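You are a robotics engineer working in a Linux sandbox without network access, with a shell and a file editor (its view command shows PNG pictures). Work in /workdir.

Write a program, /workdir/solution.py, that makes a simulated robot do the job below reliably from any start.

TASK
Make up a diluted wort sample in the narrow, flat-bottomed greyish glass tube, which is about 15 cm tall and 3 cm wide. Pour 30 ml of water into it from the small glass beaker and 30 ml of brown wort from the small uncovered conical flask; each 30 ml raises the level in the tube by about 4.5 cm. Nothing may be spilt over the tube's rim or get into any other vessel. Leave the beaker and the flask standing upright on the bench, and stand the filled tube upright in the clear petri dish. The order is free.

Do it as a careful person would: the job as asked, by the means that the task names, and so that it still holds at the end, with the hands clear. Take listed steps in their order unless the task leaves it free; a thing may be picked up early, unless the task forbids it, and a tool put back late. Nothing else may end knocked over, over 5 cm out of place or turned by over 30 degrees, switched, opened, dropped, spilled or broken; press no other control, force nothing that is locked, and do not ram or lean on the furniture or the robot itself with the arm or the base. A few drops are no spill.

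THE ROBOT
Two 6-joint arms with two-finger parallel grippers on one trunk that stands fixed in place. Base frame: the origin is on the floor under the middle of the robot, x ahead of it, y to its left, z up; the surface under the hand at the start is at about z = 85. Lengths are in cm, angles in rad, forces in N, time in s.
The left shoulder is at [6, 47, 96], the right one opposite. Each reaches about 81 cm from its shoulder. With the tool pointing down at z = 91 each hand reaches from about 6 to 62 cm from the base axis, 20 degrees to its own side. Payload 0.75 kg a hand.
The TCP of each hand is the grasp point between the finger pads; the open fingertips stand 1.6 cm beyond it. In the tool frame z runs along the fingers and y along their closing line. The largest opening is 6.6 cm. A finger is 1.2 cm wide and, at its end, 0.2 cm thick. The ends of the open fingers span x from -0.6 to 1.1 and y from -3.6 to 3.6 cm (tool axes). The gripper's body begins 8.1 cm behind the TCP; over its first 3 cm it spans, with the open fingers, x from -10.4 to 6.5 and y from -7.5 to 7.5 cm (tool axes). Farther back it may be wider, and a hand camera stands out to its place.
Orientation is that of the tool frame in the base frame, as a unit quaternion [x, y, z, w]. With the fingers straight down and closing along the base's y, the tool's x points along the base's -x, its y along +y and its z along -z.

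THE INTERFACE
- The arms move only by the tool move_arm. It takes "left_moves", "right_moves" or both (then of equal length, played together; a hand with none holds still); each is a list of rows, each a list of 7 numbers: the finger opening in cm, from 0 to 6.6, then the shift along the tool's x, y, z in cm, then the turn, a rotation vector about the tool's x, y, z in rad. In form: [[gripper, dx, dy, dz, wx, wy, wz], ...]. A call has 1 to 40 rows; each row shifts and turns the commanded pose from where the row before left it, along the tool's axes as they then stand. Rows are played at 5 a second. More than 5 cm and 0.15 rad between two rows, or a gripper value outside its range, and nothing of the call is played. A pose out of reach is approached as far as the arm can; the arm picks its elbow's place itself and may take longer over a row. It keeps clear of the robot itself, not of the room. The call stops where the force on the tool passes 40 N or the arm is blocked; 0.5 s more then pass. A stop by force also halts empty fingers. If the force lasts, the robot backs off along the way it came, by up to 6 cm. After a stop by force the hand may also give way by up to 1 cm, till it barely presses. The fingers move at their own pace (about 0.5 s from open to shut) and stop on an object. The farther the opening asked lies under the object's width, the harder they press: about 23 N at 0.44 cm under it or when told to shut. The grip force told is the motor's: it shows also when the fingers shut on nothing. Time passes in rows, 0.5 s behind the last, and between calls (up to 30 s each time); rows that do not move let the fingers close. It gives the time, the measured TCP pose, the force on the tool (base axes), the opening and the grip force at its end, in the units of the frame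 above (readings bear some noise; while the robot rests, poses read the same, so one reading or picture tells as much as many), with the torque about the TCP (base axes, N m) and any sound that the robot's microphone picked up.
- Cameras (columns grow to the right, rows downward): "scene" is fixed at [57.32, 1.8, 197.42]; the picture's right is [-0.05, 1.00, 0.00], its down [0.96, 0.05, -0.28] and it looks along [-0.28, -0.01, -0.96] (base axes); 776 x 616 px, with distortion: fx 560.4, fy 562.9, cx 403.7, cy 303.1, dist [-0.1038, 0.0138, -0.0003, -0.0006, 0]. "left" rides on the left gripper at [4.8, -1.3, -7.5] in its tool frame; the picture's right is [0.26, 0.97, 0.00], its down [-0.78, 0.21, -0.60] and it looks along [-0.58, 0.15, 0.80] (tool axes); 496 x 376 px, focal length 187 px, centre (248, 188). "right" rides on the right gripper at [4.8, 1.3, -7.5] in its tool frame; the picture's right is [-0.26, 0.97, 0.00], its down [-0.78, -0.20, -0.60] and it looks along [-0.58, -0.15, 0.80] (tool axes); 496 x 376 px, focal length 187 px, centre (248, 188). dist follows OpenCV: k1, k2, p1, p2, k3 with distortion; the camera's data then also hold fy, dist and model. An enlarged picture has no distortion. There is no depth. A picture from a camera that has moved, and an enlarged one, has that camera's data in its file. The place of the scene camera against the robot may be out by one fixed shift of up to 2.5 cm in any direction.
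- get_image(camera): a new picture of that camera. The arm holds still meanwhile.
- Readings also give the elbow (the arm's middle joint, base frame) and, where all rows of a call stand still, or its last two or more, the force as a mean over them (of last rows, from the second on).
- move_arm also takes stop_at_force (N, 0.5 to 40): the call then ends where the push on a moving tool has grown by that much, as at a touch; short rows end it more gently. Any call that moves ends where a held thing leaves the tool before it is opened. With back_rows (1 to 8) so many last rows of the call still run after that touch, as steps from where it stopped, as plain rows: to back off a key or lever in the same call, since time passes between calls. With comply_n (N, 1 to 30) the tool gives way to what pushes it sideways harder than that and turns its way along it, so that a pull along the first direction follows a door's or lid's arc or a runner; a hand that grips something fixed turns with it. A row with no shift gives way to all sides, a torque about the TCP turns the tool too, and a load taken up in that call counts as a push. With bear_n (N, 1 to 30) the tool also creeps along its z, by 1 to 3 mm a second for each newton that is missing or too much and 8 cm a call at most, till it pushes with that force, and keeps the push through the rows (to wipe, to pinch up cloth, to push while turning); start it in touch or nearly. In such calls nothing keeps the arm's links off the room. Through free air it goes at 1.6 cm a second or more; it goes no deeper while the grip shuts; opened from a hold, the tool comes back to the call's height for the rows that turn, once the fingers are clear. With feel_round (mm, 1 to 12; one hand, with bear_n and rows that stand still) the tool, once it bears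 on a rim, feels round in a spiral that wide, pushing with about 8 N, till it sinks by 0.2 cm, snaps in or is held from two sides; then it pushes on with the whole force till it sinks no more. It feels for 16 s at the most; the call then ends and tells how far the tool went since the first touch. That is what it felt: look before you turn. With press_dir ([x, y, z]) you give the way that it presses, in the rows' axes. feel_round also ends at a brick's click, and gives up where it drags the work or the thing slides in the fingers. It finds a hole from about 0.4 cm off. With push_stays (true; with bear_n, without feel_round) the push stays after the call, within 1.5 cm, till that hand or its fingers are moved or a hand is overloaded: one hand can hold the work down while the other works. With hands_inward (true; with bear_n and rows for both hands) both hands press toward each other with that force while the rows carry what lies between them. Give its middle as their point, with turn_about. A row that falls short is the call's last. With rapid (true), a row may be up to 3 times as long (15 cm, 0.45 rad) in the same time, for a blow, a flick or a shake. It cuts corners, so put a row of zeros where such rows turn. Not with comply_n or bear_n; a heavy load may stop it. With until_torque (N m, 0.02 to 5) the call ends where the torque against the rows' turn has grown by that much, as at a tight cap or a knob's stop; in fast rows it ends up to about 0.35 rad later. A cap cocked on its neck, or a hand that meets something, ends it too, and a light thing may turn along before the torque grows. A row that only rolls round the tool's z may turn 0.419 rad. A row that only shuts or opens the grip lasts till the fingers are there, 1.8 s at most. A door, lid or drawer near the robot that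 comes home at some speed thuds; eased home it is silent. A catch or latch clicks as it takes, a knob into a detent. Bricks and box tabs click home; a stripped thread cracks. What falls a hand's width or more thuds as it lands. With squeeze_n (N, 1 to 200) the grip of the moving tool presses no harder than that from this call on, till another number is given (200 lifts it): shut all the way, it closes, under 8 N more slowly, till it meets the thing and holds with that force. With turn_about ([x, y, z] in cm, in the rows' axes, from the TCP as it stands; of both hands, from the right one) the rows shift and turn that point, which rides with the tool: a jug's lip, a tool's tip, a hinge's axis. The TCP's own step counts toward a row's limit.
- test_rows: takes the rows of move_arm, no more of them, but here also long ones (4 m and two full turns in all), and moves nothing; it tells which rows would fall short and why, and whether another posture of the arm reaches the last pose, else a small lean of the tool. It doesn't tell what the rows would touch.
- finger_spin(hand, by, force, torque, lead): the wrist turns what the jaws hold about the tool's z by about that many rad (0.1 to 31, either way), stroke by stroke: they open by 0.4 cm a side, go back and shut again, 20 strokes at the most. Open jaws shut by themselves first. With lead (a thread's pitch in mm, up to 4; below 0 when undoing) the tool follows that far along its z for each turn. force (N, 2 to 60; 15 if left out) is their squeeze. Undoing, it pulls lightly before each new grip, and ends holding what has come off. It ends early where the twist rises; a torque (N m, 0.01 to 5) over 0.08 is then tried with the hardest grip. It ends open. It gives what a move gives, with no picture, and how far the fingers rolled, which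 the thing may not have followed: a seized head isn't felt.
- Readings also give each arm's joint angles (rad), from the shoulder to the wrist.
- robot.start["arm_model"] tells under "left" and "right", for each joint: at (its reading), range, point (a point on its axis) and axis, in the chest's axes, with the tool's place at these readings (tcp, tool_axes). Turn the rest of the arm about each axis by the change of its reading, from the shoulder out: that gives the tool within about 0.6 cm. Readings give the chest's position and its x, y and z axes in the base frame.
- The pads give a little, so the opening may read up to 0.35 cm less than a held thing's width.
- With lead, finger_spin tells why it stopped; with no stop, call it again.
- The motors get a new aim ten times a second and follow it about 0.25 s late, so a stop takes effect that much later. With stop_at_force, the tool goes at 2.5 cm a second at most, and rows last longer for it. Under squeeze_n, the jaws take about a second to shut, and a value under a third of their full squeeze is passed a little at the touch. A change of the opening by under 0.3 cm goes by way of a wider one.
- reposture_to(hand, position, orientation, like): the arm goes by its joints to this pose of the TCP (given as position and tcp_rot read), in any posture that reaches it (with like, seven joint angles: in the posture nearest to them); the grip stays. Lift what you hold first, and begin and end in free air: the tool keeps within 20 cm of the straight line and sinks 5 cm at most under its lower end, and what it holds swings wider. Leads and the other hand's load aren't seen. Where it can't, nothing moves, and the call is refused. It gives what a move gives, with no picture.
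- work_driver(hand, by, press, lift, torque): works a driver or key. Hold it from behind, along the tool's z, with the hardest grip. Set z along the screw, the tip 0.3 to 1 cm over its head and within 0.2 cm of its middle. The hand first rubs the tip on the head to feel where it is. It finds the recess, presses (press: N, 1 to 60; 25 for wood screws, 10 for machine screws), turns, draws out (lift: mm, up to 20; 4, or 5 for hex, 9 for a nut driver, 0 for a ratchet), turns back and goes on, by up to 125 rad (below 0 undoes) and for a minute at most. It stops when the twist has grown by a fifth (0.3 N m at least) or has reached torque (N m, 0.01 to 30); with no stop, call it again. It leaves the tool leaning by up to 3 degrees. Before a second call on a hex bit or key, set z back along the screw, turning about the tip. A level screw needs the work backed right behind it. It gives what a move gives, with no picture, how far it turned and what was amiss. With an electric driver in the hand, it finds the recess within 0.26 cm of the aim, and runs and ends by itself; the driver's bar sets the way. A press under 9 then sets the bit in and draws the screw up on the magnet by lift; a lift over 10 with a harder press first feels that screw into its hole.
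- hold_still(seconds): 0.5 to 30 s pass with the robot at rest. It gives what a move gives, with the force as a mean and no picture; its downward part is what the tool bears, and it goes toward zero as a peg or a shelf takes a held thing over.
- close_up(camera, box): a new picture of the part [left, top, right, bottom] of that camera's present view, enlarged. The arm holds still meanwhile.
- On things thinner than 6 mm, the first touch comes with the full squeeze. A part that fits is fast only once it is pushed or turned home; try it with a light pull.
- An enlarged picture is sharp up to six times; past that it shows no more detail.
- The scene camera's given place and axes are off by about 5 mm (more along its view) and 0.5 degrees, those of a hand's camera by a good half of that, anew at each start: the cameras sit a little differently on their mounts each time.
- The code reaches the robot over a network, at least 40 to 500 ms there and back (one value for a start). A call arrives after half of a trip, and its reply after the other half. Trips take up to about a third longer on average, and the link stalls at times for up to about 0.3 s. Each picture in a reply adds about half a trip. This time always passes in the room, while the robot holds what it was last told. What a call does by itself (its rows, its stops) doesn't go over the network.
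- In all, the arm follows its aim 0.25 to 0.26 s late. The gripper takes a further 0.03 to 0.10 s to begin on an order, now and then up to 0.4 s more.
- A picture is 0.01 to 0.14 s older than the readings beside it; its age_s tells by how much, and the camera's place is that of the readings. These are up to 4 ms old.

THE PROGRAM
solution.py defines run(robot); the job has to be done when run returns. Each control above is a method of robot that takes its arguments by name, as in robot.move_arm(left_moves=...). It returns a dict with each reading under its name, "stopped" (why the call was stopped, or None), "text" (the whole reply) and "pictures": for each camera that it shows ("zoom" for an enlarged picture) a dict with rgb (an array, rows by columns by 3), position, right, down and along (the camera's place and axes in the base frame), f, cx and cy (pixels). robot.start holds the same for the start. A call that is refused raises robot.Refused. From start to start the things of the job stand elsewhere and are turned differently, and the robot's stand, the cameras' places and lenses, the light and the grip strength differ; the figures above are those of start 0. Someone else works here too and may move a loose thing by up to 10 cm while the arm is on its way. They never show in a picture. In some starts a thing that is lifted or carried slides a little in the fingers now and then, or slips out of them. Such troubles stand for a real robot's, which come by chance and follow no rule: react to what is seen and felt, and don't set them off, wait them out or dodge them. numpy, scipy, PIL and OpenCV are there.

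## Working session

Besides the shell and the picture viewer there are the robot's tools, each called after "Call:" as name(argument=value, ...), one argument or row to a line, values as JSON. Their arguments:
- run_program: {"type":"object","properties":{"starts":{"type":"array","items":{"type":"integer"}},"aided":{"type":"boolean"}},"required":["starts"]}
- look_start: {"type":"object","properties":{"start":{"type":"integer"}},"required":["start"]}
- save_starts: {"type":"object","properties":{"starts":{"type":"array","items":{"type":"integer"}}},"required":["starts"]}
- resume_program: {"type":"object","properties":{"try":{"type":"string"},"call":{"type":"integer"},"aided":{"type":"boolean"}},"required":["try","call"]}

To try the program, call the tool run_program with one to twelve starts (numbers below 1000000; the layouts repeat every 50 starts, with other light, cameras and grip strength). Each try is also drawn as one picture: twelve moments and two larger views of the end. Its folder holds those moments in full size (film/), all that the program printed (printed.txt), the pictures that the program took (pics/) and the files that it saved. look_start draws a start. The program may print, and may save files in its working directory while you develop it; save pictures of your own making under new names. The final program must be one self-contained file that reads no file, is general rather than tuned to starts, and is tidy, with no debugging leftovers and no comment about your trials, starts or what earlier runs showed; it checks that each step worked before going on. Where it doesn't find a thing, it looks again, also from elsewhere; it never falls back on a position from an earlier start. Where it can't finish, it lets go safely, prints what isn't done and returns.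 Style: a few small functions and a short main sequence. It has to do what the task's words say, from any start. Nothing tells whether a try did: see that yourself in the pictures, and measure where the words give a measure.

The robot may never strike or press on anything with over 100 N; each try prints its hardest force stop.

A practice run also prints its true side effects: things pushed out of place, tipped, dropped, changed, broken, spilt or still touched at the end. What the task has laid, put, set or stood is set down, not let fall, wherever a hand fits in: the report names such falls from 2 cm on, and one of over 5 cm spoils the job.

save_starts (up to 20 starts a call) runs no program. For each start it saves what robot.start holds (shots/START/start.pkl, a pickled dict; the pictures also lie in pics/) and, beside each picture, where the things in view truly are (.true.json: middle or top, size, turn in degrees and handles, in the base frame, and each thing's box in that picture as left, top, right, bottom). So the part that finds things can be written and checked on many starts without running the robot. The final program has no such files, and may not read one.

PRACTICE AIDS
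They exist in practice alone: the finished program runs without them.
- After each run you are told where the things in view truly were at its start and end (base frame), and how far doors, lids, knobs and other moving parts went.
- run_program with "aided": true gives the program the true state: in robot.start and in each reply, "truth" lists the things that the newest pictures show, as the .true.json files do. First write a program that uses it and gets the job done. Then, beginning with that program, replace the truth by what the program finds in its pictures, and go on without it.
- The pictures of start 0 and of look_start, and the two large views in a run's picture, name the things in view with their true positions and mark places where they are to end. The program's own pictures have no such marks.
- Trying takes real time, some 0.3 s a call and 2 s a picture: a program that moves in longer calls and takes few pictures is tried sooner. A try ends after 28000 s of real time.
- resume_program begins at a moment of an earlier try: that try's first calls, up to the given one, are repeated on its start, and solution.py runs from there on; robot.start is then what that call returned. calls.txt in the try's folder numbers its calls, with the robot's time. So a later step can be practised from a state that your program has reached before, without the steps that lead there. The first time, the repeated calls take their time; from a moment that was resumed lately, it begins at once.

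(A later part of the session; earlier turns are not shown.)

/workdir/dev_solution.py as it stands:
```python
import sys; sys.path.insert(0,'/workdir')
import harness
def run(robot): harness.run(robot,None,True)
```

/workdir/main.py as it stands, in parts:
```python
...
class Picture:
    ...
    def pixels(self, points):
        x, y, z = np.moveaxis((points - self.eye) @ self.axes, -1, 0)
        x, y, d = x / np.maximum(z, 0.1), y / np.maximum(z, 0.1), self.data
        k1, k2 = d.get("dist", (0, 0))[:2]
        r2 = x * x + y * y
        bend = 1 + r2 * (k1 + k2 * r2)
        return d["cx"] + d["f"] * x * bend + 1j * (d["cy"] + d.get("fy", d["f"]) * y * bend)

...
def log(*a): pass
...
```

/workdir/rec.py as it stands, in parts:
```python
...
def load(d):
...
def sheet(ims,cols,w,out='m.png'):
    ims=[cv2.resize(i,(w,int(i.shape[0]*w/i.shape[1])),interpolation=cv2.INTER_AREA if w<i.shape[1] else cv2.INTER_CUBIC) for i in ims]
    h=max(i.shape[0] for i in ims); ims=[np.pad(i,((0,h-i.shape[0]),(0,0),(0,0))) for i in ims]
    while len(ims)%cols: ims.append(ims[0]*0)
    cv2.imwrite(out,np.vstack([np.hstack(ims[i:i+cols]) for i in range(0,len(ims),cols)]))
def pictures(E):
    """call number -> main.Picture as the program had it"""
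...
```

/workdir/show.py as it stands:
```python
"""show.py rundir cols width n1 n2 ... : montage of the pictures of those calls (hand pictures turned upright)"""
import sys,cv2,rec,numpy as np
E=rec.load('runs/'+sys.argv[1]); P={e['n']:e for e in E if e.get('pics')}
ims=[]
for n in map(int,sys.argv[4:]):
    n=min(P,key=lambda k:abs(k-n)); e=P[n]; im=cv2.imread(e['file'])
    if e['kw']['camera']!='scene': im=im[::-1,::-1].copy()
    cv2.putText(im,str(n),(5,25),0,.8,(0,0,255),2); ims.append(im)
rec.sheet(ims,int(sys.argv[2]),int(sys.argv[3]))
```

View /workdir/m.png

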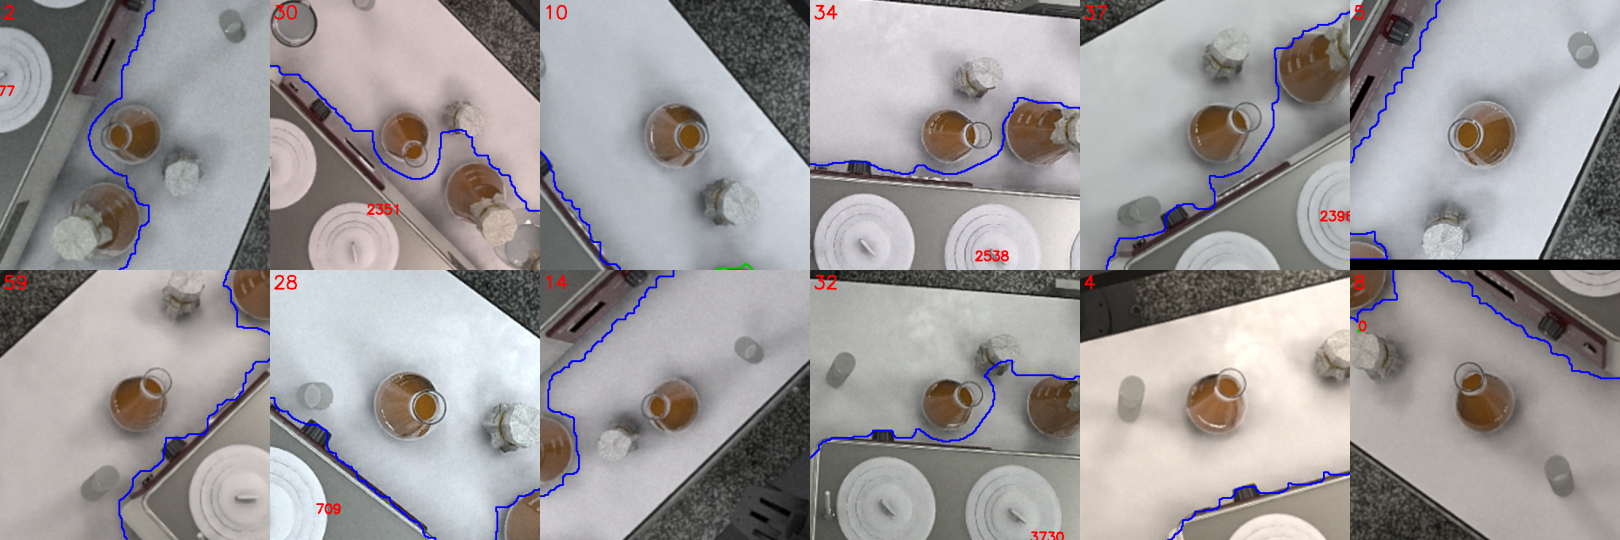

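```bash
cd /workdir && cp main.py main_v9.py && cp dev_solution.py solution.py; cat lv.sh lg.sh
```

```text
#!/bin/bash
for d in runs/$1*; do echo "== $d"; grep -E "level|MOVED|MISHAP" $d/log.txt | awk '{ if ($4=="level") { if ($5!=p || on) {printf "%s@%s ", $5, $9; if (p!="" && $5!=p) on=1}; p=$5 } else if ($4=="final") {printf "FINAL %s\n", $6; on=0; p=""} else print substr($0,1,150) }' | head -8 | cut -c1-420; done
#!/bin/bash
grep -v -e tips -e ' fit ' -e 'MARK ~' runs/$1/log.txt | sed 's/MARK //; s/true-believed//; s/array//g; s/  */ /g' | cut -c1-170
```

Call:
run_program(
  starts=[37,111,162,215,268,320,372,425],
  aided=true,
)

```text
start 37: the program ran to its end; ended at 511 s after 297 calls; force stops 0; side effects: none; picture: runs/025_start37/film.png
truly, at the start (base frame, cm): small beaker middle [47.9, 2.0, 89.8], turned -161.0 degrees; comparison tube middle [57.1, 14.1, 92.5], turned 25.0 degrees; culture bench top [60.0, -35.0, 85.0], turned 180.0 degrees; small wort flask middle [53.4, 30.9, 92.1], turned -7.0 degrees; petri dish middle [57.4, -17.0, 85.7], turned -2.0 degrees; paper cover middle [40.5, 64.6, 101.3], turned -177.0 degrees; paper cover middle [52.2, 48.0, 101.0], turned -177.0 degrees; paper cover middle [52.1, 59.5, 100.9], turned -156.0 degrees; paper cover middle [44.3, 37.3, 89.3], turned 180.0 degrees; large wort flask middle [40.5, 64.6, 93.8], turned -177.0 degrees; large wort flask middle [52.2, 48.0, 93.8], turned -177.0 degrees; large water flask middle [52.1, 59.5, 93.8], turned -156.0 degrees; paper cover middle [52.4, 72.5, 100.9], turned -157.0 degrees; bath lid middle [69.8, 52.1, 104.4], turned -160.0 degrees; large water flask middle [52.4, 72.5, 93.8], turned -157.0 degrees; bath ring middle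 [69.8, 52.1, 103.2], turned 180.0 degrees
truly, at the end (base frame, cm): small beaker middle [43.6, 17.8, 89.8], turned -162.0 degrees; comparison tube middle [57.3, -17.0, 92.9], turned -7.0 degrees; culture bench top [60.0, -35.0, 85.0], turned 180.0 degrees; small wort flask middle [53.4, 30.8, 92.1], turned -7.0 degrees; petri dish middle [57.4, -17.0, 85.7], turned -2.0 degrees; paper cover middle [44.3, 37.3, 89.3], turned 180.0 degrees
truly, parts that move: bath power button slides from 0 (shut) to 2 (open) mm: -0 at the start, -0 to -0 on the way, -0 at the end; bath temperature dial turns from 0 (shut) to 300 (open) degrees: 0 at the start, 0 to 0 on the way, 0 at the end; second bench drawer slides from 0 (shut) to 360 (open) mm: 30 at the start, 30 to 30 on the way, 30 at the end
Done: the tube stands in the dish, filled to 9.7 cm.

start 111: the program ran to its end; ended at 734 s after 410 calls; force stops 2, the hardest at 52 N; side effects: none; picture: runs/025_start111/film.png
truly, at the start (base frame, cm): small beaker middle [40.2, -4.2, 89.8], turned -92.0 degrees; comparison tube middle [44.1, 11.6, 92.5], turned 87.0 degrees; culture bench top [60.0, -30.0, 85.0], turned -180.0 degrees; small wort flask middle [44.7, 29.4, 92.1], turned -145.0 degrees; petri dish middle [70.3, -13.6, 85.7], turned 128.0 degrees; paper cover middle [52.2, 53.0, 101.0], turned -177.0 degrees; paper cover middle [40.5, 69.6, 101.3], turned -177.0 degrees; paper cover middle [44.3, 42.3, 89.3], turned 180.0 degrees; paper cover middle [52.1, 64.5, 100.9], turned -155.0 degrees; thin glass rod middle [61.9, -55.8, 109.2], turned 180.0 degrees; large wort flask middle [52.2, 53.0, 93.8], turned -177.0 degrees; hot plate dial middle [49.4, -63.5, 93.1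], turned to 0.0 degrees (shut 0.0, open 270.0); large wort flask middle [40.5, 69.6, 93.8], turned -177.0 degrees; indicator flask middle [61.4, -56.0, 104.5], turned 180.0 degrees; large water flask middle [52.1, 64.5, 93.8], turned -155.0 degrees; paper cover middle [52.4, 77.5, 100.9], turned -157.0 degrees
truly, at the end (base frame, cm): small beaker middle [46.8, -26.7, 89.8], turned -78.0 degrees; comparison tube middle [71.0, -12.7, 92.9], turned 28.0 degrees; culture bench top [60.0, -30.0, 85.0], turned -180.0 degrees; small wort flask middle [45.1, 29.4, 92.1], turned -145.0 degrees; petri dish middle [70.5, -13.3, 85.7], turned 128.0 degrees; paper cover middle [44.3, 42.3, 89.3], turned 180.0 degrees
truly, parts that move: hot plate dial turns from 0 (shut) to 270 (open) degrees: 0 at the start, 0 to 0 on the way, 0 at the end; bath temperature dial turns from 0 (shut) to 300 (open) degrees: 0 at the start, 0 to 0 on the way, 0 at the end; third bench drawer slides from 0 (shut) to 360 (open) mm: 0 at the start, 0 to 0 on the way, 0 at the end; fourth bench drawer slides from 0 (shut) to 360 (open) mm: 0 at the start, 0 to 0 on the way, 0 at the end; second bench drawer slides from 0 (shut) to 360 (open) mm: 30 at the start, 30 to 30 on the way, 30 at the end; bath power button slides from 0 (shut) to 2 (open) mm: -0 at the start, -0 to -0 on the way, -0 at the end
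Mishap: the tube does not stand where it was put
Mishap: the tube is not seen where it was
Mishap: stopped in row 2 (right hand): the force on the tool passed its limit at 52 N (the readings are from after the stop); the commanded pose is now the measured one
Done: the tube stands in the dish, filled to 9.8 cm.

start 162: the program ran to its end; ended at 540 s after 309 calls; force stops 0; side effects: none; picture: runs/025_start162/film.png
truly, at the start (base frame, cm): small beaker middle [35.5, -3.6, 89.8], turned 9.0 degrees; comparison tube middle [50.0, 18.0, 92.5], turned -96.0 degrees; culture bench top [55.0, -30.0, 85.0], turned -180.0 degrees; small wort flask middle [41.8, 32.6, 92.1], turned 71.0 degrees; petri dish middle [58.3, -3.6, 85.7], turned 49.0 degrees; paper cover middle [47.2, 53.0, 101.0], turned -177.0 degrees; paper cover middle [35.5, 69.6, 101.3], turned -177.0 degrees; paper cover middle [39.3, 42.3, 89.3], turned 180.0 degrees; paper cover middle [47.1, 64.5, 100.9], turned -155.0 degrees; thin glass rod middle [56.9, -55.8, 109.2], turned 180.0 degrees; large wort flask middle [47.2, 53.0, 93.8], turned -177.0 degrees; indicator flask middle [56.4, -56.0, 104.5], turned 180.0 degrees; hot plate dial middle [44.4, -63.5, 93.1], turned to 0.0 degrees (shut 0.0, open 270.0); large wort flask middle [35.5, 69.6, 93.8], turned -177.0 degrees; large water flask middle [47.1, 64.5, 93.8], turned -155.0 degrees; bath lid middle [64.8, 39.5, 104.4], turned -126.0 degrees
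truly, at the end (base frame, cm): small beaker middle [35.9, -3.6, 89.8], turned 17.0 degrees; comparison tube middle [58.6, -3.5, 92.9], turned -160.0 degrees; culture bench top [55.0, -30.0, 85.0], turned -180.0 degrees; small wort flask middle [42.6, 32.3, 92.1], turned 72.0 degrees; petri dish middle [58.3, -3.6, 85.7], turned 49.0 degrees; paper cover middle [39.3, 42.3, 89.3], turned 180.0 degrees
truly, parts that move: hot plate dial turns from 0 (shut) to 270 (open) degrees: 0 at the start, 0 to 0 on the way, 0 at the end; bath temperature dial turns from 0 (shut) to 300 (open) degrees: 0 at the start, 0 to 0 on the way, 0 at the end; second bench drawer slides from 0 (shut) to 360 (open) mm: 30 at the start, 30 to 30 on the way, 30 at the end; third bench drawer slides from 0 (shut) to 360 (open) mm: 0 at the start, 0 to 0 on the way, 0 at the end; fourth bench drawer slides from 0 (shut) to 360 (open) mm: 0 at the start, 0 to 0 on the way, 0 at the end
Done: the tube stands in the dish, filled to 9.4 cm.

start 215: the program ran to its end; ended at 633 s after 353 calls; force stops 0; side effects: none; picture: runs/025_start215/film.png
truly, at the start (base frame, cm): small beaker middle [45.8, -5.3, 89.8], turned -176.0 degrees; comparison tube middle [42.7, 11.2, 92.5], turned 111.0 degrees; culture bench top [55.0, -30.0, 85.0], turned -180.0 degrees; small wort flask middle [42.9, 31.9, 92.1], turned 169.0 degrees; petri dish middle [60.5, -1.0, 85.7], turned -175.0 degrees; paper cover middle [47.2, 53.0, 101.0], turned -177.0 degrees; paper cover middle [35.5, 69.6, 101.3], turned -177.0 degrees; paper cover middle [39.3, 42.3, 89.3], turned 180.0 degrees; paper cover middle [47.1, 64.5, 100.9], turned -155.0 degrees; thin glass rod middle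 [56.9, -55.8, 109.2], turned 180.0 degrees; large wort flask middle [47.2, 53.0, 93.8], turned -177.0 degrees; indicator flask middle [56.4, -56.0, 104.5], turned 180.0 degrees; large wort flask middle [35.5, 69.6, 93.8], turned -177.0 degrees; large water flask middle [47.1, 64.5, 93.8], turned -155.0 degrees; bath lid middle [64.8, 39.5, 104.4], turned -126.0 degrees; bath ring middle [64.8, 39.5, 103.2], turned -180.0 degrees
truly, at the end (base frame, cm): small beaker middle [40.5, -27.9, 89.8], turned -166.0 degrees; comparison tube middle [60.5, -1.0, 92.9], turned 99.0 degrees; culture bench top [55.0, -30.0, 85.0], turned -180.0 degrees; small wort flask middle [43.0, 32.0, 92.1], turned 171.0 degrees; petri dish middle [60.5, -1.0, 85.7], turned -175.0 degrees; paper cover middle [39.3, 42.3, 89.3], turned 180.0 degrees
truly, parts that move: bath power button slides from 0 (shut) to 2 (open) mm: -0 at the start, -0 to -0 on the way, -0 at the end; bath temperature dial turns from 0 (shut) to 300 (open) degrees: 0 at the start, 0 to 0 on the way, 0 at the end; second bench drawer slides from 0 (shut) to 360 (open) mm: 30 at the start, 30 to 30 on the way, 30 at the end
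Done: the tube stands in the dish, filled to 9.2 cm.

start 268: the program ran to its end; ended at 662 s after 318 calls; force stops 0; side effects: none; picture: runs/025_start268/film.png
truly, at the start (base frame, cm): small beaker middle [35.1, -4.1, 89.8], turned -114.0 degrees; comparison tube middle [52.2, 18.0, 92.5], turned -70.0 degrees; culture bench top [55.0, -30.0, 85.0], turned -180.0 degrees; small wort flask middle [47.1, 31.1, 92.1], turned -130.0 degrees; petri dish middle [48.0, -9.8, 85.7], turned 114.0 degrees; paper cover middle [47.2, 53.0, 101.0], turned -177.0 degrees; paper cover middle [35.5, 69.6, 101.3], turned -177.0 degrees; paper cover middle [39.3, 42.3, 89.3], turned 180.0 degrees; paper cover middle [47.1, 64.5, 100.9], turned -155.0 degrees; thin glass rod middle [56.9, -55.8, 109.2], turned 180.0 degrees; large wort flask middle [47.2, 53.0, 93.8], turned -177.0 degrees; indicator flask middle [56.4, -56.0, 104.5], turned 180.0 degrees; hot plate dial middle [44.4, -63.5, 93.1], turned to 0.0 degrees (shut 0.0, open 270.0); large wort flask middle [35.5, 69.6, 93.8], turned -177.0 degrees; large water flask middle [47.1, 64.5, 93.8], turned -155.0 degrees; bath lid middle [64.8, 39.5, 104.4], turned -126.0 degrees
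truly, at the end (base frame, cm): small beaker middle [35.6, -3.8, 89.8], turned -112.0 degrees; comparison tube middle [48.1, -10.0, 92.9], turned -122.0 degrees; culture bench top [55.0, -30.0, 85.0], turned -180.0 degrees; small wort flask middle [47.6, 30.5, 92.1], turned -134.0 degrees; petri dish middle [48.0, -9.8, 85.7], turned 114.0 degrees; paper cover middle [39.3, 42.3, 89.3], turned 180.0 degrees
truly, parts that move: hot plate dial turns from 0 (shut) to 270 (open) degrees: 0 at the start, 0 to 0 on the way, 0 at the end; bath temperature dial turns from 0 (shut) to 300 (open) degrees: 0 at the start, 0 to 0 on the way, 0 at the end; bath power button slides from 0 (shut) to 2 (open) mm: -0 at the start, -0 to -0 on the way, -0 at the end; second bench drawer slides from 0 (shut) to 360 (open) mm: 30 at the start, 30 to 30 on the way, 30 at the end; third bench drawer slides from 0 (shut) to 360 (open) mm: 0 at the start, 0 to 0 on the way, 0 at the end
Mishap: the tube is not seen where it was
Done: the tube stands in the dish, filled to 9.4 cm.

start 320: the program ran to its end; ended at 692 s after 311 calls; force stops 0; side effects: none; picture: runs/025_start320/film.png
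truly, at the start (base frame, cm): small beaker middle [36.8, -2.6, 89.8], turned 175.0 degrees; comparison tube middle [36.4, 13.9, 92.5], turned 51.0 degrees; culture bench top [55.0, -30.0, 85.0], turned -180.0 degrees; small wort flask middle [41.3, 27.7, 92.1], turned 124.0 degrees; petri dish middle [61.3, -7.2, 85.7], turned -99.0 degrees; paper cover middle [47.2, 53.0, 101.0], turned -177.0 degrees; paper cover middle [35.5, 69.6, 101.3], turned -177.0 degrees; paper cover middle [39.3, 42.3, 89.3], turned 180.0 degrees; paper cover middle [47.1, 64.5, 100.9], turned -155.0 degrees; thin glass rod middle [56.9, -55.8, 109.2], turned 180.0 degrees; large wort flask middle [47.2, 53.0, 93.8], turned -177.0 degrees; indicator flask middle [56.4, -56.0, 104.5], turned 180.0 degrees; hot plate dial middle [44.4, -63.5, 93.1], turned to 0.0 degrees (shut 0.0, open 270.0); large wort flask middle [35.5, 69.6, 93.8], turned -177.0 degrees; large water flask middle [47.1, 64.5, 93.8], turned -155.0 degrees; bath lid middle [64.8, 39.5, 104.4], turned -126.0 degrees
truly, at the end (base frame, cm): small beaker middle [36.6, -2.4, 89.8], turned 171.0 degrees; comparison tube middle [61.7, -6.9, 92.9], turned 135.0 degrees; culture bench top [55.0, -30.0, 85.0], turned -180.0 degrees; small wort flask middle [41.4, 27.3, 92.1], turned 123.0 degrees; petri dish middle [61.3, -7.2, 85.7], turned -99.0 degrees; paper cover middle [39.3, 42.3, 89.3], turned 180.0 degrees
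truly, parts that move: hot plate dial turns from 0 (shut) to 270 (open) degrees: 0 at the start, 0 to 0 on the way, 0 at the end; bath temperature dial turns from 0 (shut) to 300 (open) degrees: 0 at the start, 0 to 0 on the way, 0 at the end; bath power button slides from 0 (shut) to 2 (open) mm: -0 at the start, -0 to -0 on the way, -0 at the end; second bench drawer slides from 0 (shut) to 360 (open) mm: 30 at the start, 30 to 30 on the way, 30 at the end
Done: the tube stands in the dish, filled to 10.0 cm.

start 372: the program ran to its end; ended at 718 s after 338 calls; force stops 0; side effects: spilled 8 ml or g; something was spilt; picture: runs/025_start372/film.png
truly, at the start (base frame, cm): small beaker middle [44.1, -1.7, 89.8], turned 171.0 degrees; comparison tube middle [40.4, 8.2, 92.5], turned -130.0 degrees; culture bench top [55.0, -40.0, 85.0], turned -180.0 degrees; small wort flask middle [42.9, 20.4, 92.1], turned 102.0 degrees; petri dish middle [61.1, -13.0, 85.7], turned 94.0 degrees; paper cover middle [35.5, 59.6, 101.3], turned -177.0 degrees; paper cover middle [47.2, 43.0, 101.0], turned -177.0 degrees; paper cover middle [47.1, 54.5, 100.9], turned -155.0 degrees; large wort flask middle [35.5, 59.6, 93.8], turned -177.0 degrees; paper cover middle [47.4, 67.5, 100.9], turned -157.0 degrees; large wort flask middle [47.2, 43.0, 93.8], turned -177.0 degrees; large water flask middle [47.1, 54.5, 93.8], turned -155.0 degrees; paper cover middle [39.3, 32.3, 89.3], turned 180.0 degrees; large water flask middle [47.4, 67.5, 93.8], turned -157.0 degrees; bath lid middle [64.8, 47.1, 104.4], turned -160.0 degrees; bath ring middle [64.8, 47.1, 103.2], turned -180.0 degrees
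truly, at the end (base frame, cm): small beaker middle [43.4, -30.9, 89.8], turned 178.0 degrees; comparison tube middle [61.5, -12.6, 92.9], turned -168.0 degrees; culture bench top [55.0, -40.0, 85.0], turned -180.0 degrees; small wort flask middle [43.2, 19.5, 92.1], turned 102.0 degrees; petri dish middle [61.1, -13.0, 85.7], turned 94.0 degrees; paper cover middle [39.3, 32.3, 89.3], turned 180.0 degrees; paper cover middle [47.2, 43.0, 101.0], turned -177.0 degrees; paper cover middle [35.5, 59.6, 101.3], turned -177.0 degrees
truly, parts that move: bath temperature dial turns from 0 (shut) to 300 (open) degrees: 0 at the start, 0 to 0 on the way, 0 at the end; hot plate dial turns from 0 (shut) to 270 (open) degrees: 0 at the start, 0 to 0 on the way, 0 at the end; second bench drawer slides from 0 (shut) to 360 (open) mm: 30 at the start, 30 to 30 on the way, 30 at the end; bath power button slides from 0 (shut) to 2 (open) mm: -0 at the start, -0 to -0 on the way, -0 at the end
Done: the tube stands in the dish, filled to 9.1 cm.

start 425: the program ran to its end; ended at 556 s after 344 calls; force stops 0; side effects: none; picture: runs/025_start425/film.png
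truly, at the start (base frame, cm): small beaker middle [44.3, -10.6, 89.8], turned 157.0 degrees; comparison tube middle [42.5, 13.2, 92.5], turned -2.0 degrees; culture bench top [55.0, -30.0, 85.0], turned -180.0 degrees; small wort flask middle [40.2, 22.1, 92.1], turned -80.0 degrees; petri dish middle [54.5, 5.3, 85.7], turned 170.0 degrees; paper cover middle [47.2, 53.0, 101.0], turned -177.0 degrees; paper cover middle [35.5, 69.6, 101.3], turned -177.0 degrees; paper cover middle [39.3, 42.3, 89.3], turned 180.0 degrees; paper cover middle [47.1, 64.5, 100.9], turned -155.0 degrees; thin glass rod middle [56.9, -55.8, 109.2], turned 180.0 degrees; large wort flask middle [47.2, 53.0, 93.8], turned -177.0 degrees; indicator flask middle [56.4, -56.0, 104.5], turned 180.0 degrees; large wort flask middle [35.5, 69.6, 93.8], turned -177.0 degrees; large water flask middle [47.1, 64.5, 93.8], turned -155.0 degrees; bath lid middle [64.8, 39.5, 104.4], turned -126.0 degrees; bath ring middle [64.8, 39.5, 103.2], turned -180.0 degrees
truly, at the end (base frame, cm): small beaker middle [45.6, -9.5, 89.8], turned 149.0 degrees; comparison tube middle [54.6, 5.2, 92.9], turned -41.0 degrees; culture bench top [55.0, -30.0, 85.0], turned -180.0 degrees; small wort flask middle [40.7, 21.6, 92.1], turned -82.0 degrees; petri dish middle [54.5, 5.3, 85.7], turned 170.0 degrees; paper cover middle [39.3, 42.3, 89.3], turned 180.0 degrees
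truly, parts that move: bath temperature dial turns from 0 (shut) to 300 (open) degrees: 0 at the start, 0 to 0 on the way, 0 at the end; bath power button slides from 0 (shut) to 2 (open) mm: -0 at the start, -0 to -0 on the way, -0 at the end; second bench drawer slides from 0 (shut) to 360 (open) mm: 30 at the start, 30 to 30 on the way, 30 at the end
Done: the tube stands in the dish, filled to 10.0 cm.
```

```bash
cd /workdir; bash lv.sh 025; bash lg.sh 025_start372 | grep -E "plan|watch|held|measured|level|lifted" | tail -52 | grep -v "level 0.30"
```

```text
== runs/025_start111
0.30@71.2 1.20@84.1 2.05@84.6 2.50@85.0 3.10@85.6 3.55@85.6 3.90@85.6 4.00@86.0 4.50@86.0 5.10@71.0 5.10@70.9 FINAL 5.10
4.90@55.8 6.45@55.6 6.50@55.6 FINAL 6.50
8.60@55.7 FINAL 8.60
9.60@55.9 FINAL 9.60
#345 t=618 MISHAP the tube does not stand where it was put
#368 t=649 MISHAP the tube is not seen where it was
#400 t=713 MISHAP stopped in row 2 (right hand): the force on the tool passed its limit at 52 N (the readings are from after the stop); the commanded 
== runs/025_start162
0.30@71.0 0.75@84.9 1.10@85.1 1.65@85.7 2.25@86.2 2.90@86.8 3.50@86.8 3.95@86.8 4.05@86.8 4.15@87.3 4.60@71.3 4.55@71.2 FINAL 4.55
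4.50@55.9 4.60@55.9 6.10@56.0 6.15@56.0 FINAL 6.15
8.50@55.9 FINAL 8.50
9.40@55.8 FINAL 9.40
== runs/025_start215
0.30@71.1 1.75@86.5 2.05@86.5 2.40@87.4 3.30@87.6 3.95@87.6 4.20@87.6 4.45@71.4 4.45@71.4 FINAL 4.45
4.45@55.6 4.50@55.5 6.15@55.7 6.15@55.9 FINAL 6.15
8.25@56.0 FINAL 8.25
9.25@55.9 FINAL 9.25
== runs/025_start268
#66 t=222 MISHAP the tube is not seen where it was
0.30@71.0 1.20@84.1 1.70@84.1 2.25@84.9 2.95@84.9 3.40@85.6 3.95@85.6 4.25@85.9 4.75@70.8 4.75@70.7 FINAL 4.75
4.70@56.0 6.30@56.0 6.30@56.0 FINAL 6.30
8.30@55.8 FINAL 8.30
9.35@56.0 FINAL 9.35
== runs/025_start320
0.30@71.2 0.70@84.4 1.35@84.4 2.05@85.4 2.85@85.6 3.35@85.6 3.85@86.8 4.70@86.8 5.30@70.7 5.30@70.7 FINAL 5.30
5.15@55.8 7.55@55.8 7.55@55.8 FINAL 7.55
9.10@56.1 9.15@55.9 FINAL 9.15
9.80@56.0 FINAL 9.80
== runs/025_start37
0.30@71.0 0.90@83.4 1.60@83.8 2.20@84.2 2.90@84.3 3.15@85.0 3.25@85.0 4.30@85.6 5.20@71.1 5.20@70.8 FINAL 5.20
5.20@55.7 5.35@55.8 5.25@55.8 7.35@55.9 7.35@56.0 FINAL 7.35
8.95@56.0 FINAL 8.95
9.75@56.2 9.70@56.2 FINAL 9.70
== runs/025_start372
0.30@71.3 1.00@84.3 1.10@84.3 1.65@84.7 2.35@85.6 3.00@85.8 3.60@86.4 4.15@86.4 4.75@70.9 4.75@70.8 FINAL 4.75
4.60@55.8 4.65@55.8 6.65@55.7 6.65@55.7 FINAL 6.65
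7.90@55.6 7.95@55.5 FINAL 7.95
8.70@55.6 FINAL 8.70
8.95@55.7 FINAL 8.95
== runs/025_start425
0.30@71.4 1.00@86.2 1.85@86.5 2.45@87.0 3.10@87.4 3.60@87.4 4.15@87.4 4.35@71.3 4.35@71.2 FINAL 4.35
4.10@87.3 4.25@87.9 4.40@87.9 4.45@87.9 4.95@88.2 5.10@72.1 5.10@72.1 FINAL 5.10
5.05@55.7 5.15@55.7 7.30@55.8 7.25@55.7 FINAL 7.25
9.10@56.1 FINAL 9.10
10.05@56.1 FINAL 10.05
#301 t=488 MOVED beaker [45.6, -10.0, 90.3] [45.6, -9.5, 89.8] 0 [14.57, 25.63, 118.0] [41.36, -7.76, 109.56]
#133 t=328 held flask w=3.28 tilt 71.3 true 72 [-0.03 -0.16 0.41] lag [0.05 0.07 0.01]
#133 t=328 heldfit [-0.27 -0.06 0.15] [0.09 1.59] 0.37 0.38
#134 t=332 measured flask w=3.28 tilt 70.6 true 70 [ 0.04 -0.14 -0.1 ] lag [-0.01 0.06 0.27]
#166 t=362 level 1.00 flask w=3.28 tilt 84.3 true 83 [-0. -0.13 -0.12] lag [-0.11 -0.28 0.18]
#168 t=364 level 1.10 flask w=3.28 tilt 84.3 true 83 [-0. -0.13 -0.08] lag [-0.09 -0.27 0.23]
#170 t=366 level 1.65 flask w=3.28 tilt 84.7 true 84 [ 0.11 -0.08 -0.13] lag [-0.12 -0.3 0.22]
#172 t=368 level 2.35 flask w=3.28 tilt 85.6 true 85 [ 0.12 -0.09 -0.09] lag [-0.11 -0.29 0.19]
#174 t=370 level 3.00 flask w=3.28 tilt 85.8 true 85 [ 0. -0.14 -0.09] lag [-0.07 -0.24 0.26]
#176 t=372 level 3.60 flask w=3.28 tilt 86.4 true 85 [ 0.03 -0.09 -0.05] lag [-0.11 -0.28 0.25]
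#178 t=373 level 4.15 flask w=3.28 tilt 86.4 true 85 [ 0.03 -0.08 -0.12] lag [-0.11 -0.28 0.22]
#182 t=380 level 4.75 flask w=3.28 tilt 70.9 true 70 [ 0.02 -0.22 -0.11] lag [-0.05 -0.34 -0.44]
#184 t=384 level 4.75 flask w=3.28 tilt 70.8 true 70 [ 0.01 -0.24 -0.06] lag [-0.04 -0.32 -0.28]
#184 t=384 final level 4.75 flask w=3.28 tilt 70.8 true 70 [ 0.01 -0.24 -0.06] lag [-0.04 -0.32 -0.28]
#190 t=403 held flask w=3.28 tilt 0.3 true 1 [ 0.13 -0.7 0.16] lag [-0.05 -0.02 0.14]
#208 t=431 plan beaker right -1 [ 1.27 0.1 2.64 16.95 5.5 0.01 0.09] -0.05 [1.2 5.3 0.88 1.64 0.94 4.84 1.25 4.96]
#208 t=431 watch [-1.1 25.62 30.09 1.03] -0.2 [1.17 0.96 2.71 3.39 3.32]
#219 t=464 lifted beaker w=0.43 tilt 0.3 true 2 [ 0.07 -0.29 -0.19] lag [-0.08 -0.21 0. ]
#232 t=492 level 4.60 beaker w=0.43 tilt 55.8 true 58 [ 0.56 -0.52 0.08] lag [-0.06 -0.07 0.08]
#234 t=495 level 4.65 beaker w=0.43 tilt 55.8 true 58 [ 0.55 -0.5 0.07] lag [-0.05 -0.09 0.09]
#236 t=495 held beaker w=0.43 tilt 55.8 true 58 [ 0.55 -0.5 0.07] lag [-0.05 -0.09 0.09]
#236 t=495 heldfit [-0.1 0.15 -0.41] [0.79 1.12] 0.35 0.35
#237 t=499 measured beaker w=0.40 tilt 55.3 true 56 [0.17 0.09 0.22] lag [-0.03 0.01 -0.06]
#246 t=522 level 6.65 beaker w=0.36 tilt 55.7 true 56 [0.13 0.31 0.27] lag [-0.1 0.14 -0.32]
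#248 t=526 level 6.65 beaker w=0.36 tilt 55.7 true 56 [0.19 0.29 0.24] lag [-0.07 0.14 -0.09]
#248 t=526 final level 6.65 beaker w=0.36 tilt 55.7 true 56 [0.19 0.29 0.24] lag [-0.07 0.14 -0.09]
#255 t=545 level 7.90 beaker w=0.36 tilt 55.6 true 55 [0.19 0.29 0.24] lag [-0.17 0.03 -0.19]
#257 t=549 level 7.95 beaker w=0.36 tilt 55.5 true 55 [0.14 0.25 0.28] lag [-0.12 0.05 -0.02]
#257 t=549 final level 7.95 beaker w=0.36 tilt 55.5 true 55 [0.14 0.25 0.28] lag [-0.12 0.05 -0.02]
#264 t=566 level 8.70 beaker w=0.36 tilt 55.6 true 55 [0.09 0.27 0.29] lag [-0.17 0.15 -0.24]
#266 t=570 level 8.70 beaker w=0.36 tilt 55.7 true 55 [0.15 0.28 0.29] lag [-0.14 0.12 -0.04]
#266 t=570 final level 8.70 beaker w=0.36 tilt 55.7 true 55 [0.15 0.28 0.29] lag [-0.14 0.12 -0.04]
#273 t=586 level 8.95 beaker w=0.36 tilt 55.7 true 56 [0.17 0.26 0.25] lag [-0.15 0.07 -0.4 ]
#275 t=590 level 8.95 beaker w=0.36 tilt 55.8 true 56 [0.13 0.23 0.27] lag [-0.13 0.09 -0.22]
#275 t=590 final level 8.95 beaker w=0.36 tilt 55.8 true 56 [0.13 0.23 0.27] lag [-0.13 0.09 -0.22]
#282 t=614 held beaker w=0.36 tilt 0.3 true 8 [ 0.3 -0.9 0.49] lag [-0.06 -0.17 -0.06]
#300 t=644 plan tube right 1 [ 0.59 -0.08 -0.68 16.3 14.13 0.13 -0.2 ] 0.12 [1.36 2.17 0.94 1.97 0.94 1.22]
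#311 t=672 lifted tube w=3.02 tilt 0.7 true 1 [ 0.22 -0.1 0.29] lag [-0.02 -0.25 -0.29]
#320 t=685 held tube w=3.02 tilt 0.3 true 1 [ 0.31 -0.2 0.35] lag [0. 0.01 0.05]
```

```bash
cd /workdir && grep -E "^#(20[0-9]|21[0-9]|22[0-9]|23[0-9]|24[0-9]|25[0-3]) " runs/025_start372/log.txt | sed 's/MARK //; s/true-believed//; s/array//g; s/  */ /g' | cut -c1-170 | grep -v level; python3 show.py 025_start372 3 560 205 235 236 246 255 275
```

```text
#200 t=420 released flask w=6.55 tilt 1.0 true 0 [ 0.3 -0.91 -0.01] lag [0.02 0.16 0.51]
#205 t=431 fit flask [43.07 19.39 85. ] 0.78
#206 t=431 fit beaker [ 42.94 -29.92 85. ] 0.69
#207 t=431 fit dish [ 60.9 -12.81 85. ] 0.84
#208 t=431 fit tube [39.8 -5.1 85. ] 0.59
#208 t=431 survey [('flask', ([-0.13, -0.11])), ('beaker', ([-0.06, 0.18])), ('dish', ([-0.2 , 0.19])), ('tube', ([0. , 0.1]))]
#208 t=431 plan beaker right -1 [ 1.27 0.1 2.64 16.95 5.5 0.01 0.09] -0.05 [1.2 5.3 0.88 1.64 0.94 4.84 1.25 4.96]
#208 t=431 watch [-1.1 25.62 30.09 1.03] -0.2 [1.17 0.96 2.71 3.39 3.32]
#211 t=451 hover beaker w=6.59 tilt 0.4 true 0 [ 0.07 -0.13 -5.12] lag [-0.03 -0.06 0.15]
#213 t=451 fit beaker [ 42.93 -29.93 85. ] 0.77
#216 t=457 before grip beaker w=6.59 tilt 0.5 true 0 [ 0.08 -0.24 -0.17] lag [-0.05 0.05 0.19]
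#218 t=460 gripped beaker w=0.43 tilt 0.3 true 1 [ 0.14 -0.29 -0.17] lag [-0.09 0.07 0.21]
#219 t=464 ~ beaker w=0.43 tilt 0.3 true 2 [ 0.07 -0.29 -0.19] lag [-0.08 -0.21 0. ]
#219 t=464 lifted beaker w=0.43 tilt 0.3 true 2 [ 0.07 -0.29 -0.19] lag [-0.08 -0.21 0. ]
#221 t=475 ~ beaker w=0.43 tilt 43.0 true 45 [ 0.44 -0.48 -0.04] lag [-0.12 0.16 -0.84]
#225 t=481 fit tube [40.22 -4.57 85.1 ] 0.55
#226 t=485 ~ beaker w=0.43 tilt 55.8 true 58 [ 0.52 -0.54 0.01] lag [ 0.12 0.04 -0.65]
#232 t=492 surface 0.86
#234 t=495 surface 0.9
#236 t=495 held beaker w=0.43 tilt 55.8 true 58 [ 0.55 -0.5 0.07] lag [-0.05 -0.09 0.09]
#236 t=495 heldfit [-0.1 0.15 -0.41] [0.79 1.12] 0.35 0.35
#237 t=499 ~ beaker w=0.40 tilt 55.3 true 56 [0.17 0.09 0.22] lag [-0.03 0.01 -0.06]
#237 t=499 measured beaker w=0.40 tilt 55.3 true 56 [0.17 0.09 0.22] lag [-0.03 0.01 -0.06]
#238 t=500 ~ beaker w=0.40 tilt 63.0 true 63 [0.19 0.12 0.14] lag [ 0.07 -0.09 0.41]
#241 t=513 ~ beaker w=0.40 tilt 70.2 true 70 [0.1 0.13 0.2 ] lag [-0.04 -0.05 -0.07]
#243 t=518 ~ beaker w=0.36 tilt 63.3 true 63 [0.1 0.23 0.23] lag [-0.25 0.08 -0.48]
#244 t=520 ~ beaker w=0.36 tilt 55.7 true 56 [0.15 0.2 0.25] lag [-0.12 0.16 -0.5 ]
#246 t=522 surface 0.54
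#248 t=526 surface 0.51
#249 t=528 ~ beaker w=0.36 tilt 69.2 true 69 [0.11 0.24 0.16] lag [0.04 0.05 0.05]
#250 t=536 ~ beaker w=0.36 tilt 73.4 true 73 [0.1 0.29 0.1 ] lag [-0.16 -0.06 -0.23]
#252 t=541 ~ beaker w=0.36 tilt 66.8 true 66 [0.11 0.32 0.2 ] lag [-0.25 0.04 -0.53]
#253 t=542 ~ beaker w=0.36 tilt 55.6 true 55 [0.14 0.21 0.21] lag [-0.2 0.04 -0.36]
```

View /workdir/m.png

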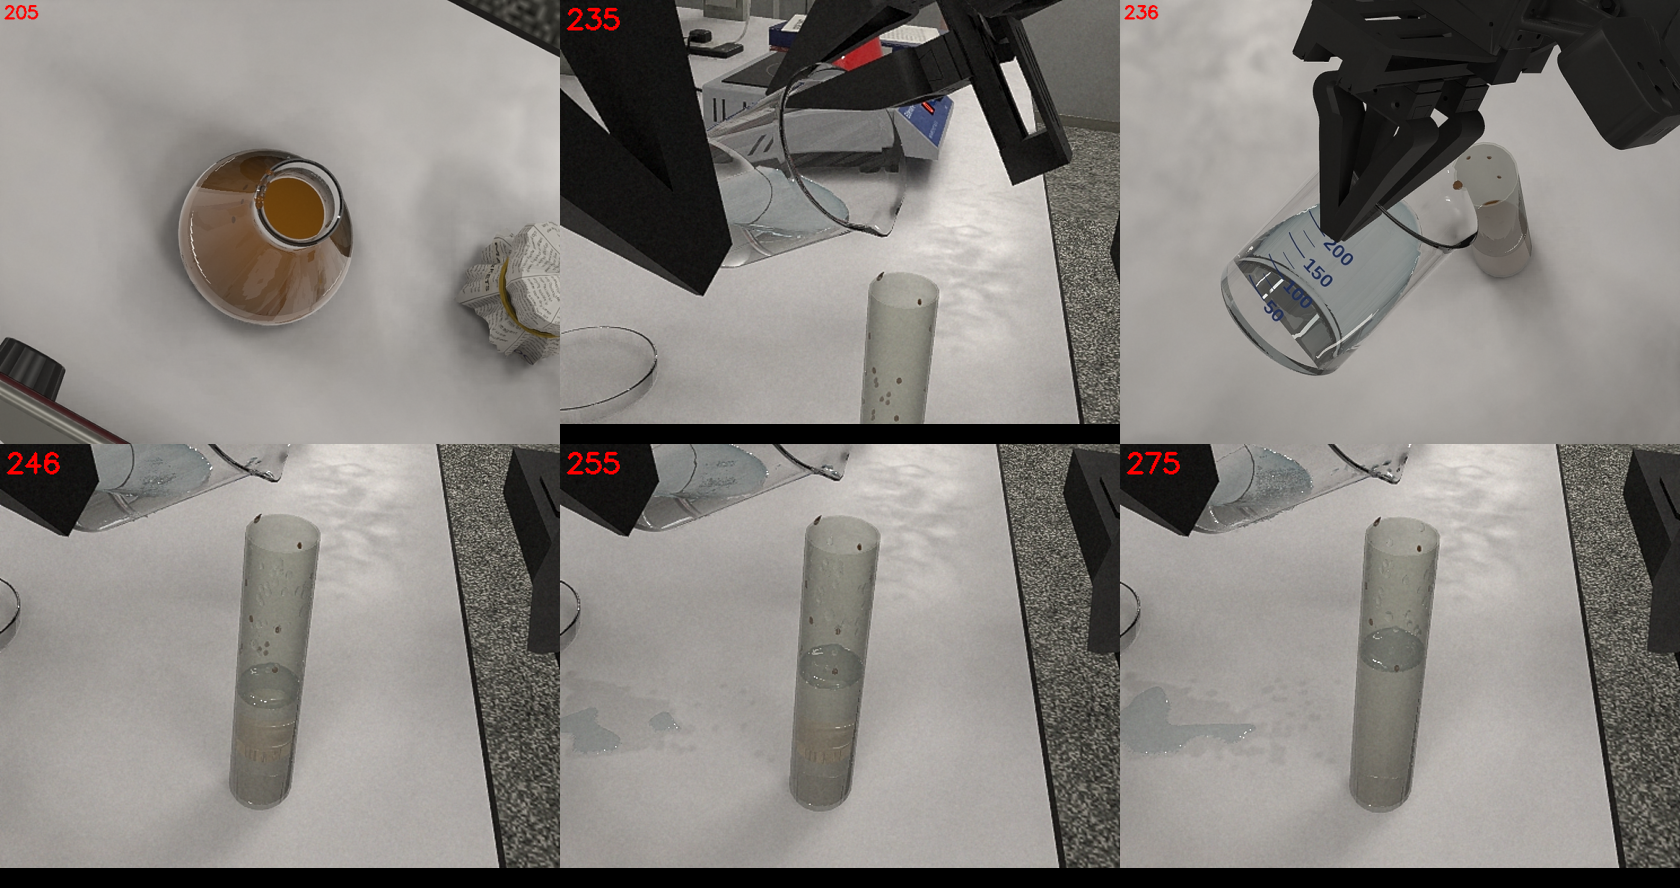

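```bash
cd /workdir && cat rec.py | sed -n 1,80p; python3 - <<'E'
import rec,glob,numpy as np
for d in sorted(glob.glob('runs/02[2-5]*')):
    try: E=rec.load(d)
    except Exception as x: continue
    o=[];T={}
    for e in E:
        if e.get('truth'): T=e['truth']
        if e.get('mark') and e.get('glass')=='beaker' and e['mark'].split()[0] in('before','gripped','lifted','measured','final','held','released'):
            b=e['believed']; t=T['beaker']
            yaw=np.degrees(np.arctan2(b[1,0],b[0,0]))
            if e['mark'].startswith('before'): o=[]
            o.append('%s %d/%d'%(e['mark'][:3],round((t['yaw']-yaw)%360-180),round(t['tilt']-np.degrees(np.arccos(b[2,2])))))
    pl=[l for l in open(d+'/log.txt') if 'plan beaker' in l][-1]
    print(d[5:],pl.split('[')[1].split()[0],' '.join(o))
E
```

```text
"""Development only: records every call of a try, and loads the record again."""
import time, pickle, numpy as np, cv2, glob, os
np.set_printoptions(precision=2,suppress=True,linewidth=190)
NAMES={'tube':'comparison tube','beaker':'small beaker','flask':'small wort flask','dish':'petri dish'}
class Rec:
    def __init__(s,robot):
        s.r=robot; s.start=robot.start; s.Refused=robot.Refused; s.n=0; s.tag=''; s.log=print; s.truth={}; s.f=open('rec.pkl','wb'); s.see(robot.start); s.last=robot.start
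    def see(s,r):
        for t in r.get('truth') or []:
            for k,v in NAMES.items():
                if t['name']==v:
                    o=s.truth.get(k)
                    if o and np.linalg.norm(np.subtract(o['centre'],t['centre']))>0.6 and min(x.get(a+'_grip_width',9) for x in (r,s.last) for a in('left','right'))>6: s.log('MOVED',k,o['centre'],t['centre'],t['tilt'],r.get('left_position'),r.get('right_position'))
                    s.truth[k]=t
    def note(s,kind,**kw):
        pickle.dump(dict(n=s.n,call=kind,tag=s.tag,truth=dict(s.truth),**kw),s.f); s.f.flush()
    def __getattr__(s,name):
        def call(**kw):
            s.n+=1
            t0=time.time(); r=getattr(s.r,name)(**kw); wall=time.time()-t0; s.see(r)
            if 'left_position' in r: s.last=r
            for k,p in (r.get('pictures') or {}).items(): p['id']=f'{s.n:03d}_{k}'
            pics={k:{a:b for a,b in p.items() if a!='rgb'} for k,p in (r.get('pictures') or {}).items()}
            ex=[l for l in r['text'].split('\n') if not l.startswith(('left_','right_','chest','clock','stops so far')) and 'joints allow' not in l]
            if (ex or r['stopped']) and not pics: s.log(f'{name} TEXT',ex,r['stopped'])
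            s.note(name,wall=wall,kw=kw,pics=pics,read={k:v for k,v in s.last.items() if k not in('pictures','truth','arm_model')})
            return r
        return call
def load(d):
    out=[]
    with open(d+'/rec.pkl','rb') as f:
        while True:
            try: out.append(pickle.load(f))
            except EOFError: break
    files=iter(sorted((f for f in glob.glob(d+'/pics/*.png') if '/000_' not in f),key=lambda f:int(os.path.basename(f).split('_')[0])))
    for e in out:
        e['dir']=d
        if e.get('pics'): e['file']=next(files)
    return out
def pic(e):
    p=dict(list(e['pics'].values())[0]); p['rgb']=cv2.imread(e['file'])[...,::-1].copy(); return p
def sheet(ims,cols,w,out='m.png'):
    ims=[cv2.resize(i,(w,int(i.shape[0]*w/i.shape[1])),interpolation=cv2.INTER_AREA if w<i.shape[1] else cv2.INTER_CUBIC) for i in ims]
    h=max(i.shape[0] for i in ims); ims=[np.pad(i,((0,h-i.shape[0]),(0,0),(0,0))) for i in ims]
    while len(ims)%cols: ims.append(ims[0]*0)
    cv2.imwrite(out,np.vstack([np.hstack(ims[i:i+cols]) for i in range(0,len(ims),cols)]))
def pictures(E):
    """call number -> main.Picture as the program had it"""
    import main as M
    out={}
    for a,b in zip(E,E[1:]):
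        if a.get('pics') and b['call']=='picture':
            def make(a=a,b=b):
                p=M.Picture(pic(a),np.eye(4)); p.eye=b['eye'].copy(); p.axes=b['axes']; p.camera=a['kw']['camera']; p.truth=a['truth']; p.read_=a['read']; return p
            out[a['n']]=make
    return out
def draw(p,sets,k=2):
    im=cv2.resize(p.rgb[...,::-1],None,fx=k,fy=k,interpolation=cv2.INTER_CUBIC)
    for curves,col in sets:
        for c in curves:
            for z in p.pixels(c).ravel():
                if abs(z)<5000: cv2.circle(im,(int(z.real*k),int(z.imag*k)),1,col,-1)
    return im
022_start10 1. bef 0/0 gri 3/0 lif 3/0 hel 4/0 mea 5/1 fin 5/0 fin 5/0 fin 5/0 hel 3/1 rel 1/1
022_start5 1.42 bef 1/0 gri 3/1 lif 4/2 hel 7/2 mea 6/0 fin 7/0 fin 6/0 fin 6/0 hel 4/0 rel 4/-1
022_start56 1.04 bef 1/1 gri 9/1 lif 6/3 hel 10/0 mea 10/0 fin 10/0 fin 10/0 fin 10/0 hel 6/3 rel 3/-1
022_start59 1.05 bef 0/0 gri 5/1 lif 5/1 hel 8/1 mea 9/0 fin 8/0 fin 8/0 fin 8/0 hel 4/1 rel 0/1
023_start2 1.25 bef 0/0 gri 2/0 lif 2/0 hel 1/0 mea 2/0 fin 1/0 fin 1/0 fin 0/0 hel 0/1 rel 0/0
023_start21 1.29 bef 0/0 gri 3/0 lif 2/0 hel 5/0 mea 5/0 fin 5/0 fin 5/0 fin 4/0 hel 2/4 rel 3/0
023_start23 1.19 bef 0/0 gri 8/0 lif 8/-1 hel 15/1 mea 14/0 fin 15/0 fin 14/0 fin 14/-1 hel 5/3 rel 10/0
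023_start34 1. bef 0/4 gri -10/0 lif -9/1 hel -15/1 mea -15/0 fin -13/1 fin -11/0 hel -6/2 rel 1/-1
023_start37 1. bef 0/2 gri 16/0 lif 9/6 hel 16/2 mea 16/0 fin 16/-1 fin 12/0 fin 12/0 hel 6/7 rel 4/-1
023_start5 1.45 bef 0/0 gri 5/0 lif 5/1 hel 14/1 mea 14/0 fin 14/0 fin 14/0 fin 14/-1 hel 8/0 rel 7/0
025_start111 1.27 bef 0/0 gri 7/0 lif 8/1 hel 14/0 mea 14/0 fin 14/0 fin 14/0 fin 14/0 hel 7/1 rel 9/0
025_start162 1.3 bef 0/-1 gri 10/1 lif 10/-1 hel 18/0 mea 18/-1 fin 17/0 fin 16/0 fin 16/0 hel 8/0 rel 8/-1
025_start215 1.27 bef 0/0 gri 1/0 lif 1/0 hel 3/-1 mea 2/-1 fin 2/0 fin 2/0 fin 1/0 hel -3/4 rel -4/-1
025_start268 1.02 bef 0/0 gri 2/0 lif 2/1 hel 2/2 mea 2/-1 fin 2/0 fin 3/-1 fin 3/0 hel 1/2 rel 2/0
025_start320 1.31 bef 0/0 gri -4/0 lif -5/1 hel -8/1 mea -7/1 fin -7/1 fin -8/1 fin -8/1 hel -4/2 rel -4/0
025_start37 1.3 bef 1/0 gri 4/0 lif 5/0 hel 11/0 mea 11/1 fin 12/1 fin 12/1 fin 12/1 hel 7/1 rel 7/0
025_start372 1.27 bef 0/-1 gri -1/1 lif -1/2 hel -3/2 mea -5/1 fin -10/0 fin -10/-1 fin -10/-1 fin -10/0 hel -6/8 rel -8/-1
025_start425 1. bef 2/3 gri -7/1 lif -3/1 hel -8/1 mea -8/1 fin -8/1 fin -4/1 fin 3/0 hel 5/11 rel -6/10
```

```bash
cd /workdir && cat > d1.py <<'E'
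"""last gauge picture of the water pour: top part"""
import rec,glob,sys,numpy as np,cv2
ims=[]
for d in sorted(sum((glob.glob('runs/'+p+'*') for p in sys.argv[1:]),[])):
    try: E=rec.load(d)
    except Exception as x: continue
    m=[e for e in E if e.get('mark','').startswith('final') and e.get('glass')=='beaker']
    if not m: continue
    n=m[-1]['n']; p=rec.pictures(E)[n](); c=p.pixels(m[-1]['believed'][:3,3]+m[-1]['believed'][:3,:3]@(2.5,0,6)+m[-1]['seen']-m[-1]['tube'])
    im=np.pad(p.rgb[...,::-1],((300,300),(300,300),(0,0))); h,w=p.rgb.shape[:2]
    x=int(np.clip(c.real,200,w-200))+300
    im=im[300+h-200:300+h,x-200:x+200][::-1,::-1].copy(); cv2.putText(im,d[5:],(5,190),0,.6,(0,0,255),1); ims.append(im)
rec.sheet(ims,4,420)
E
python3 d1.py 022 023 025
```

```text
(no output)
```

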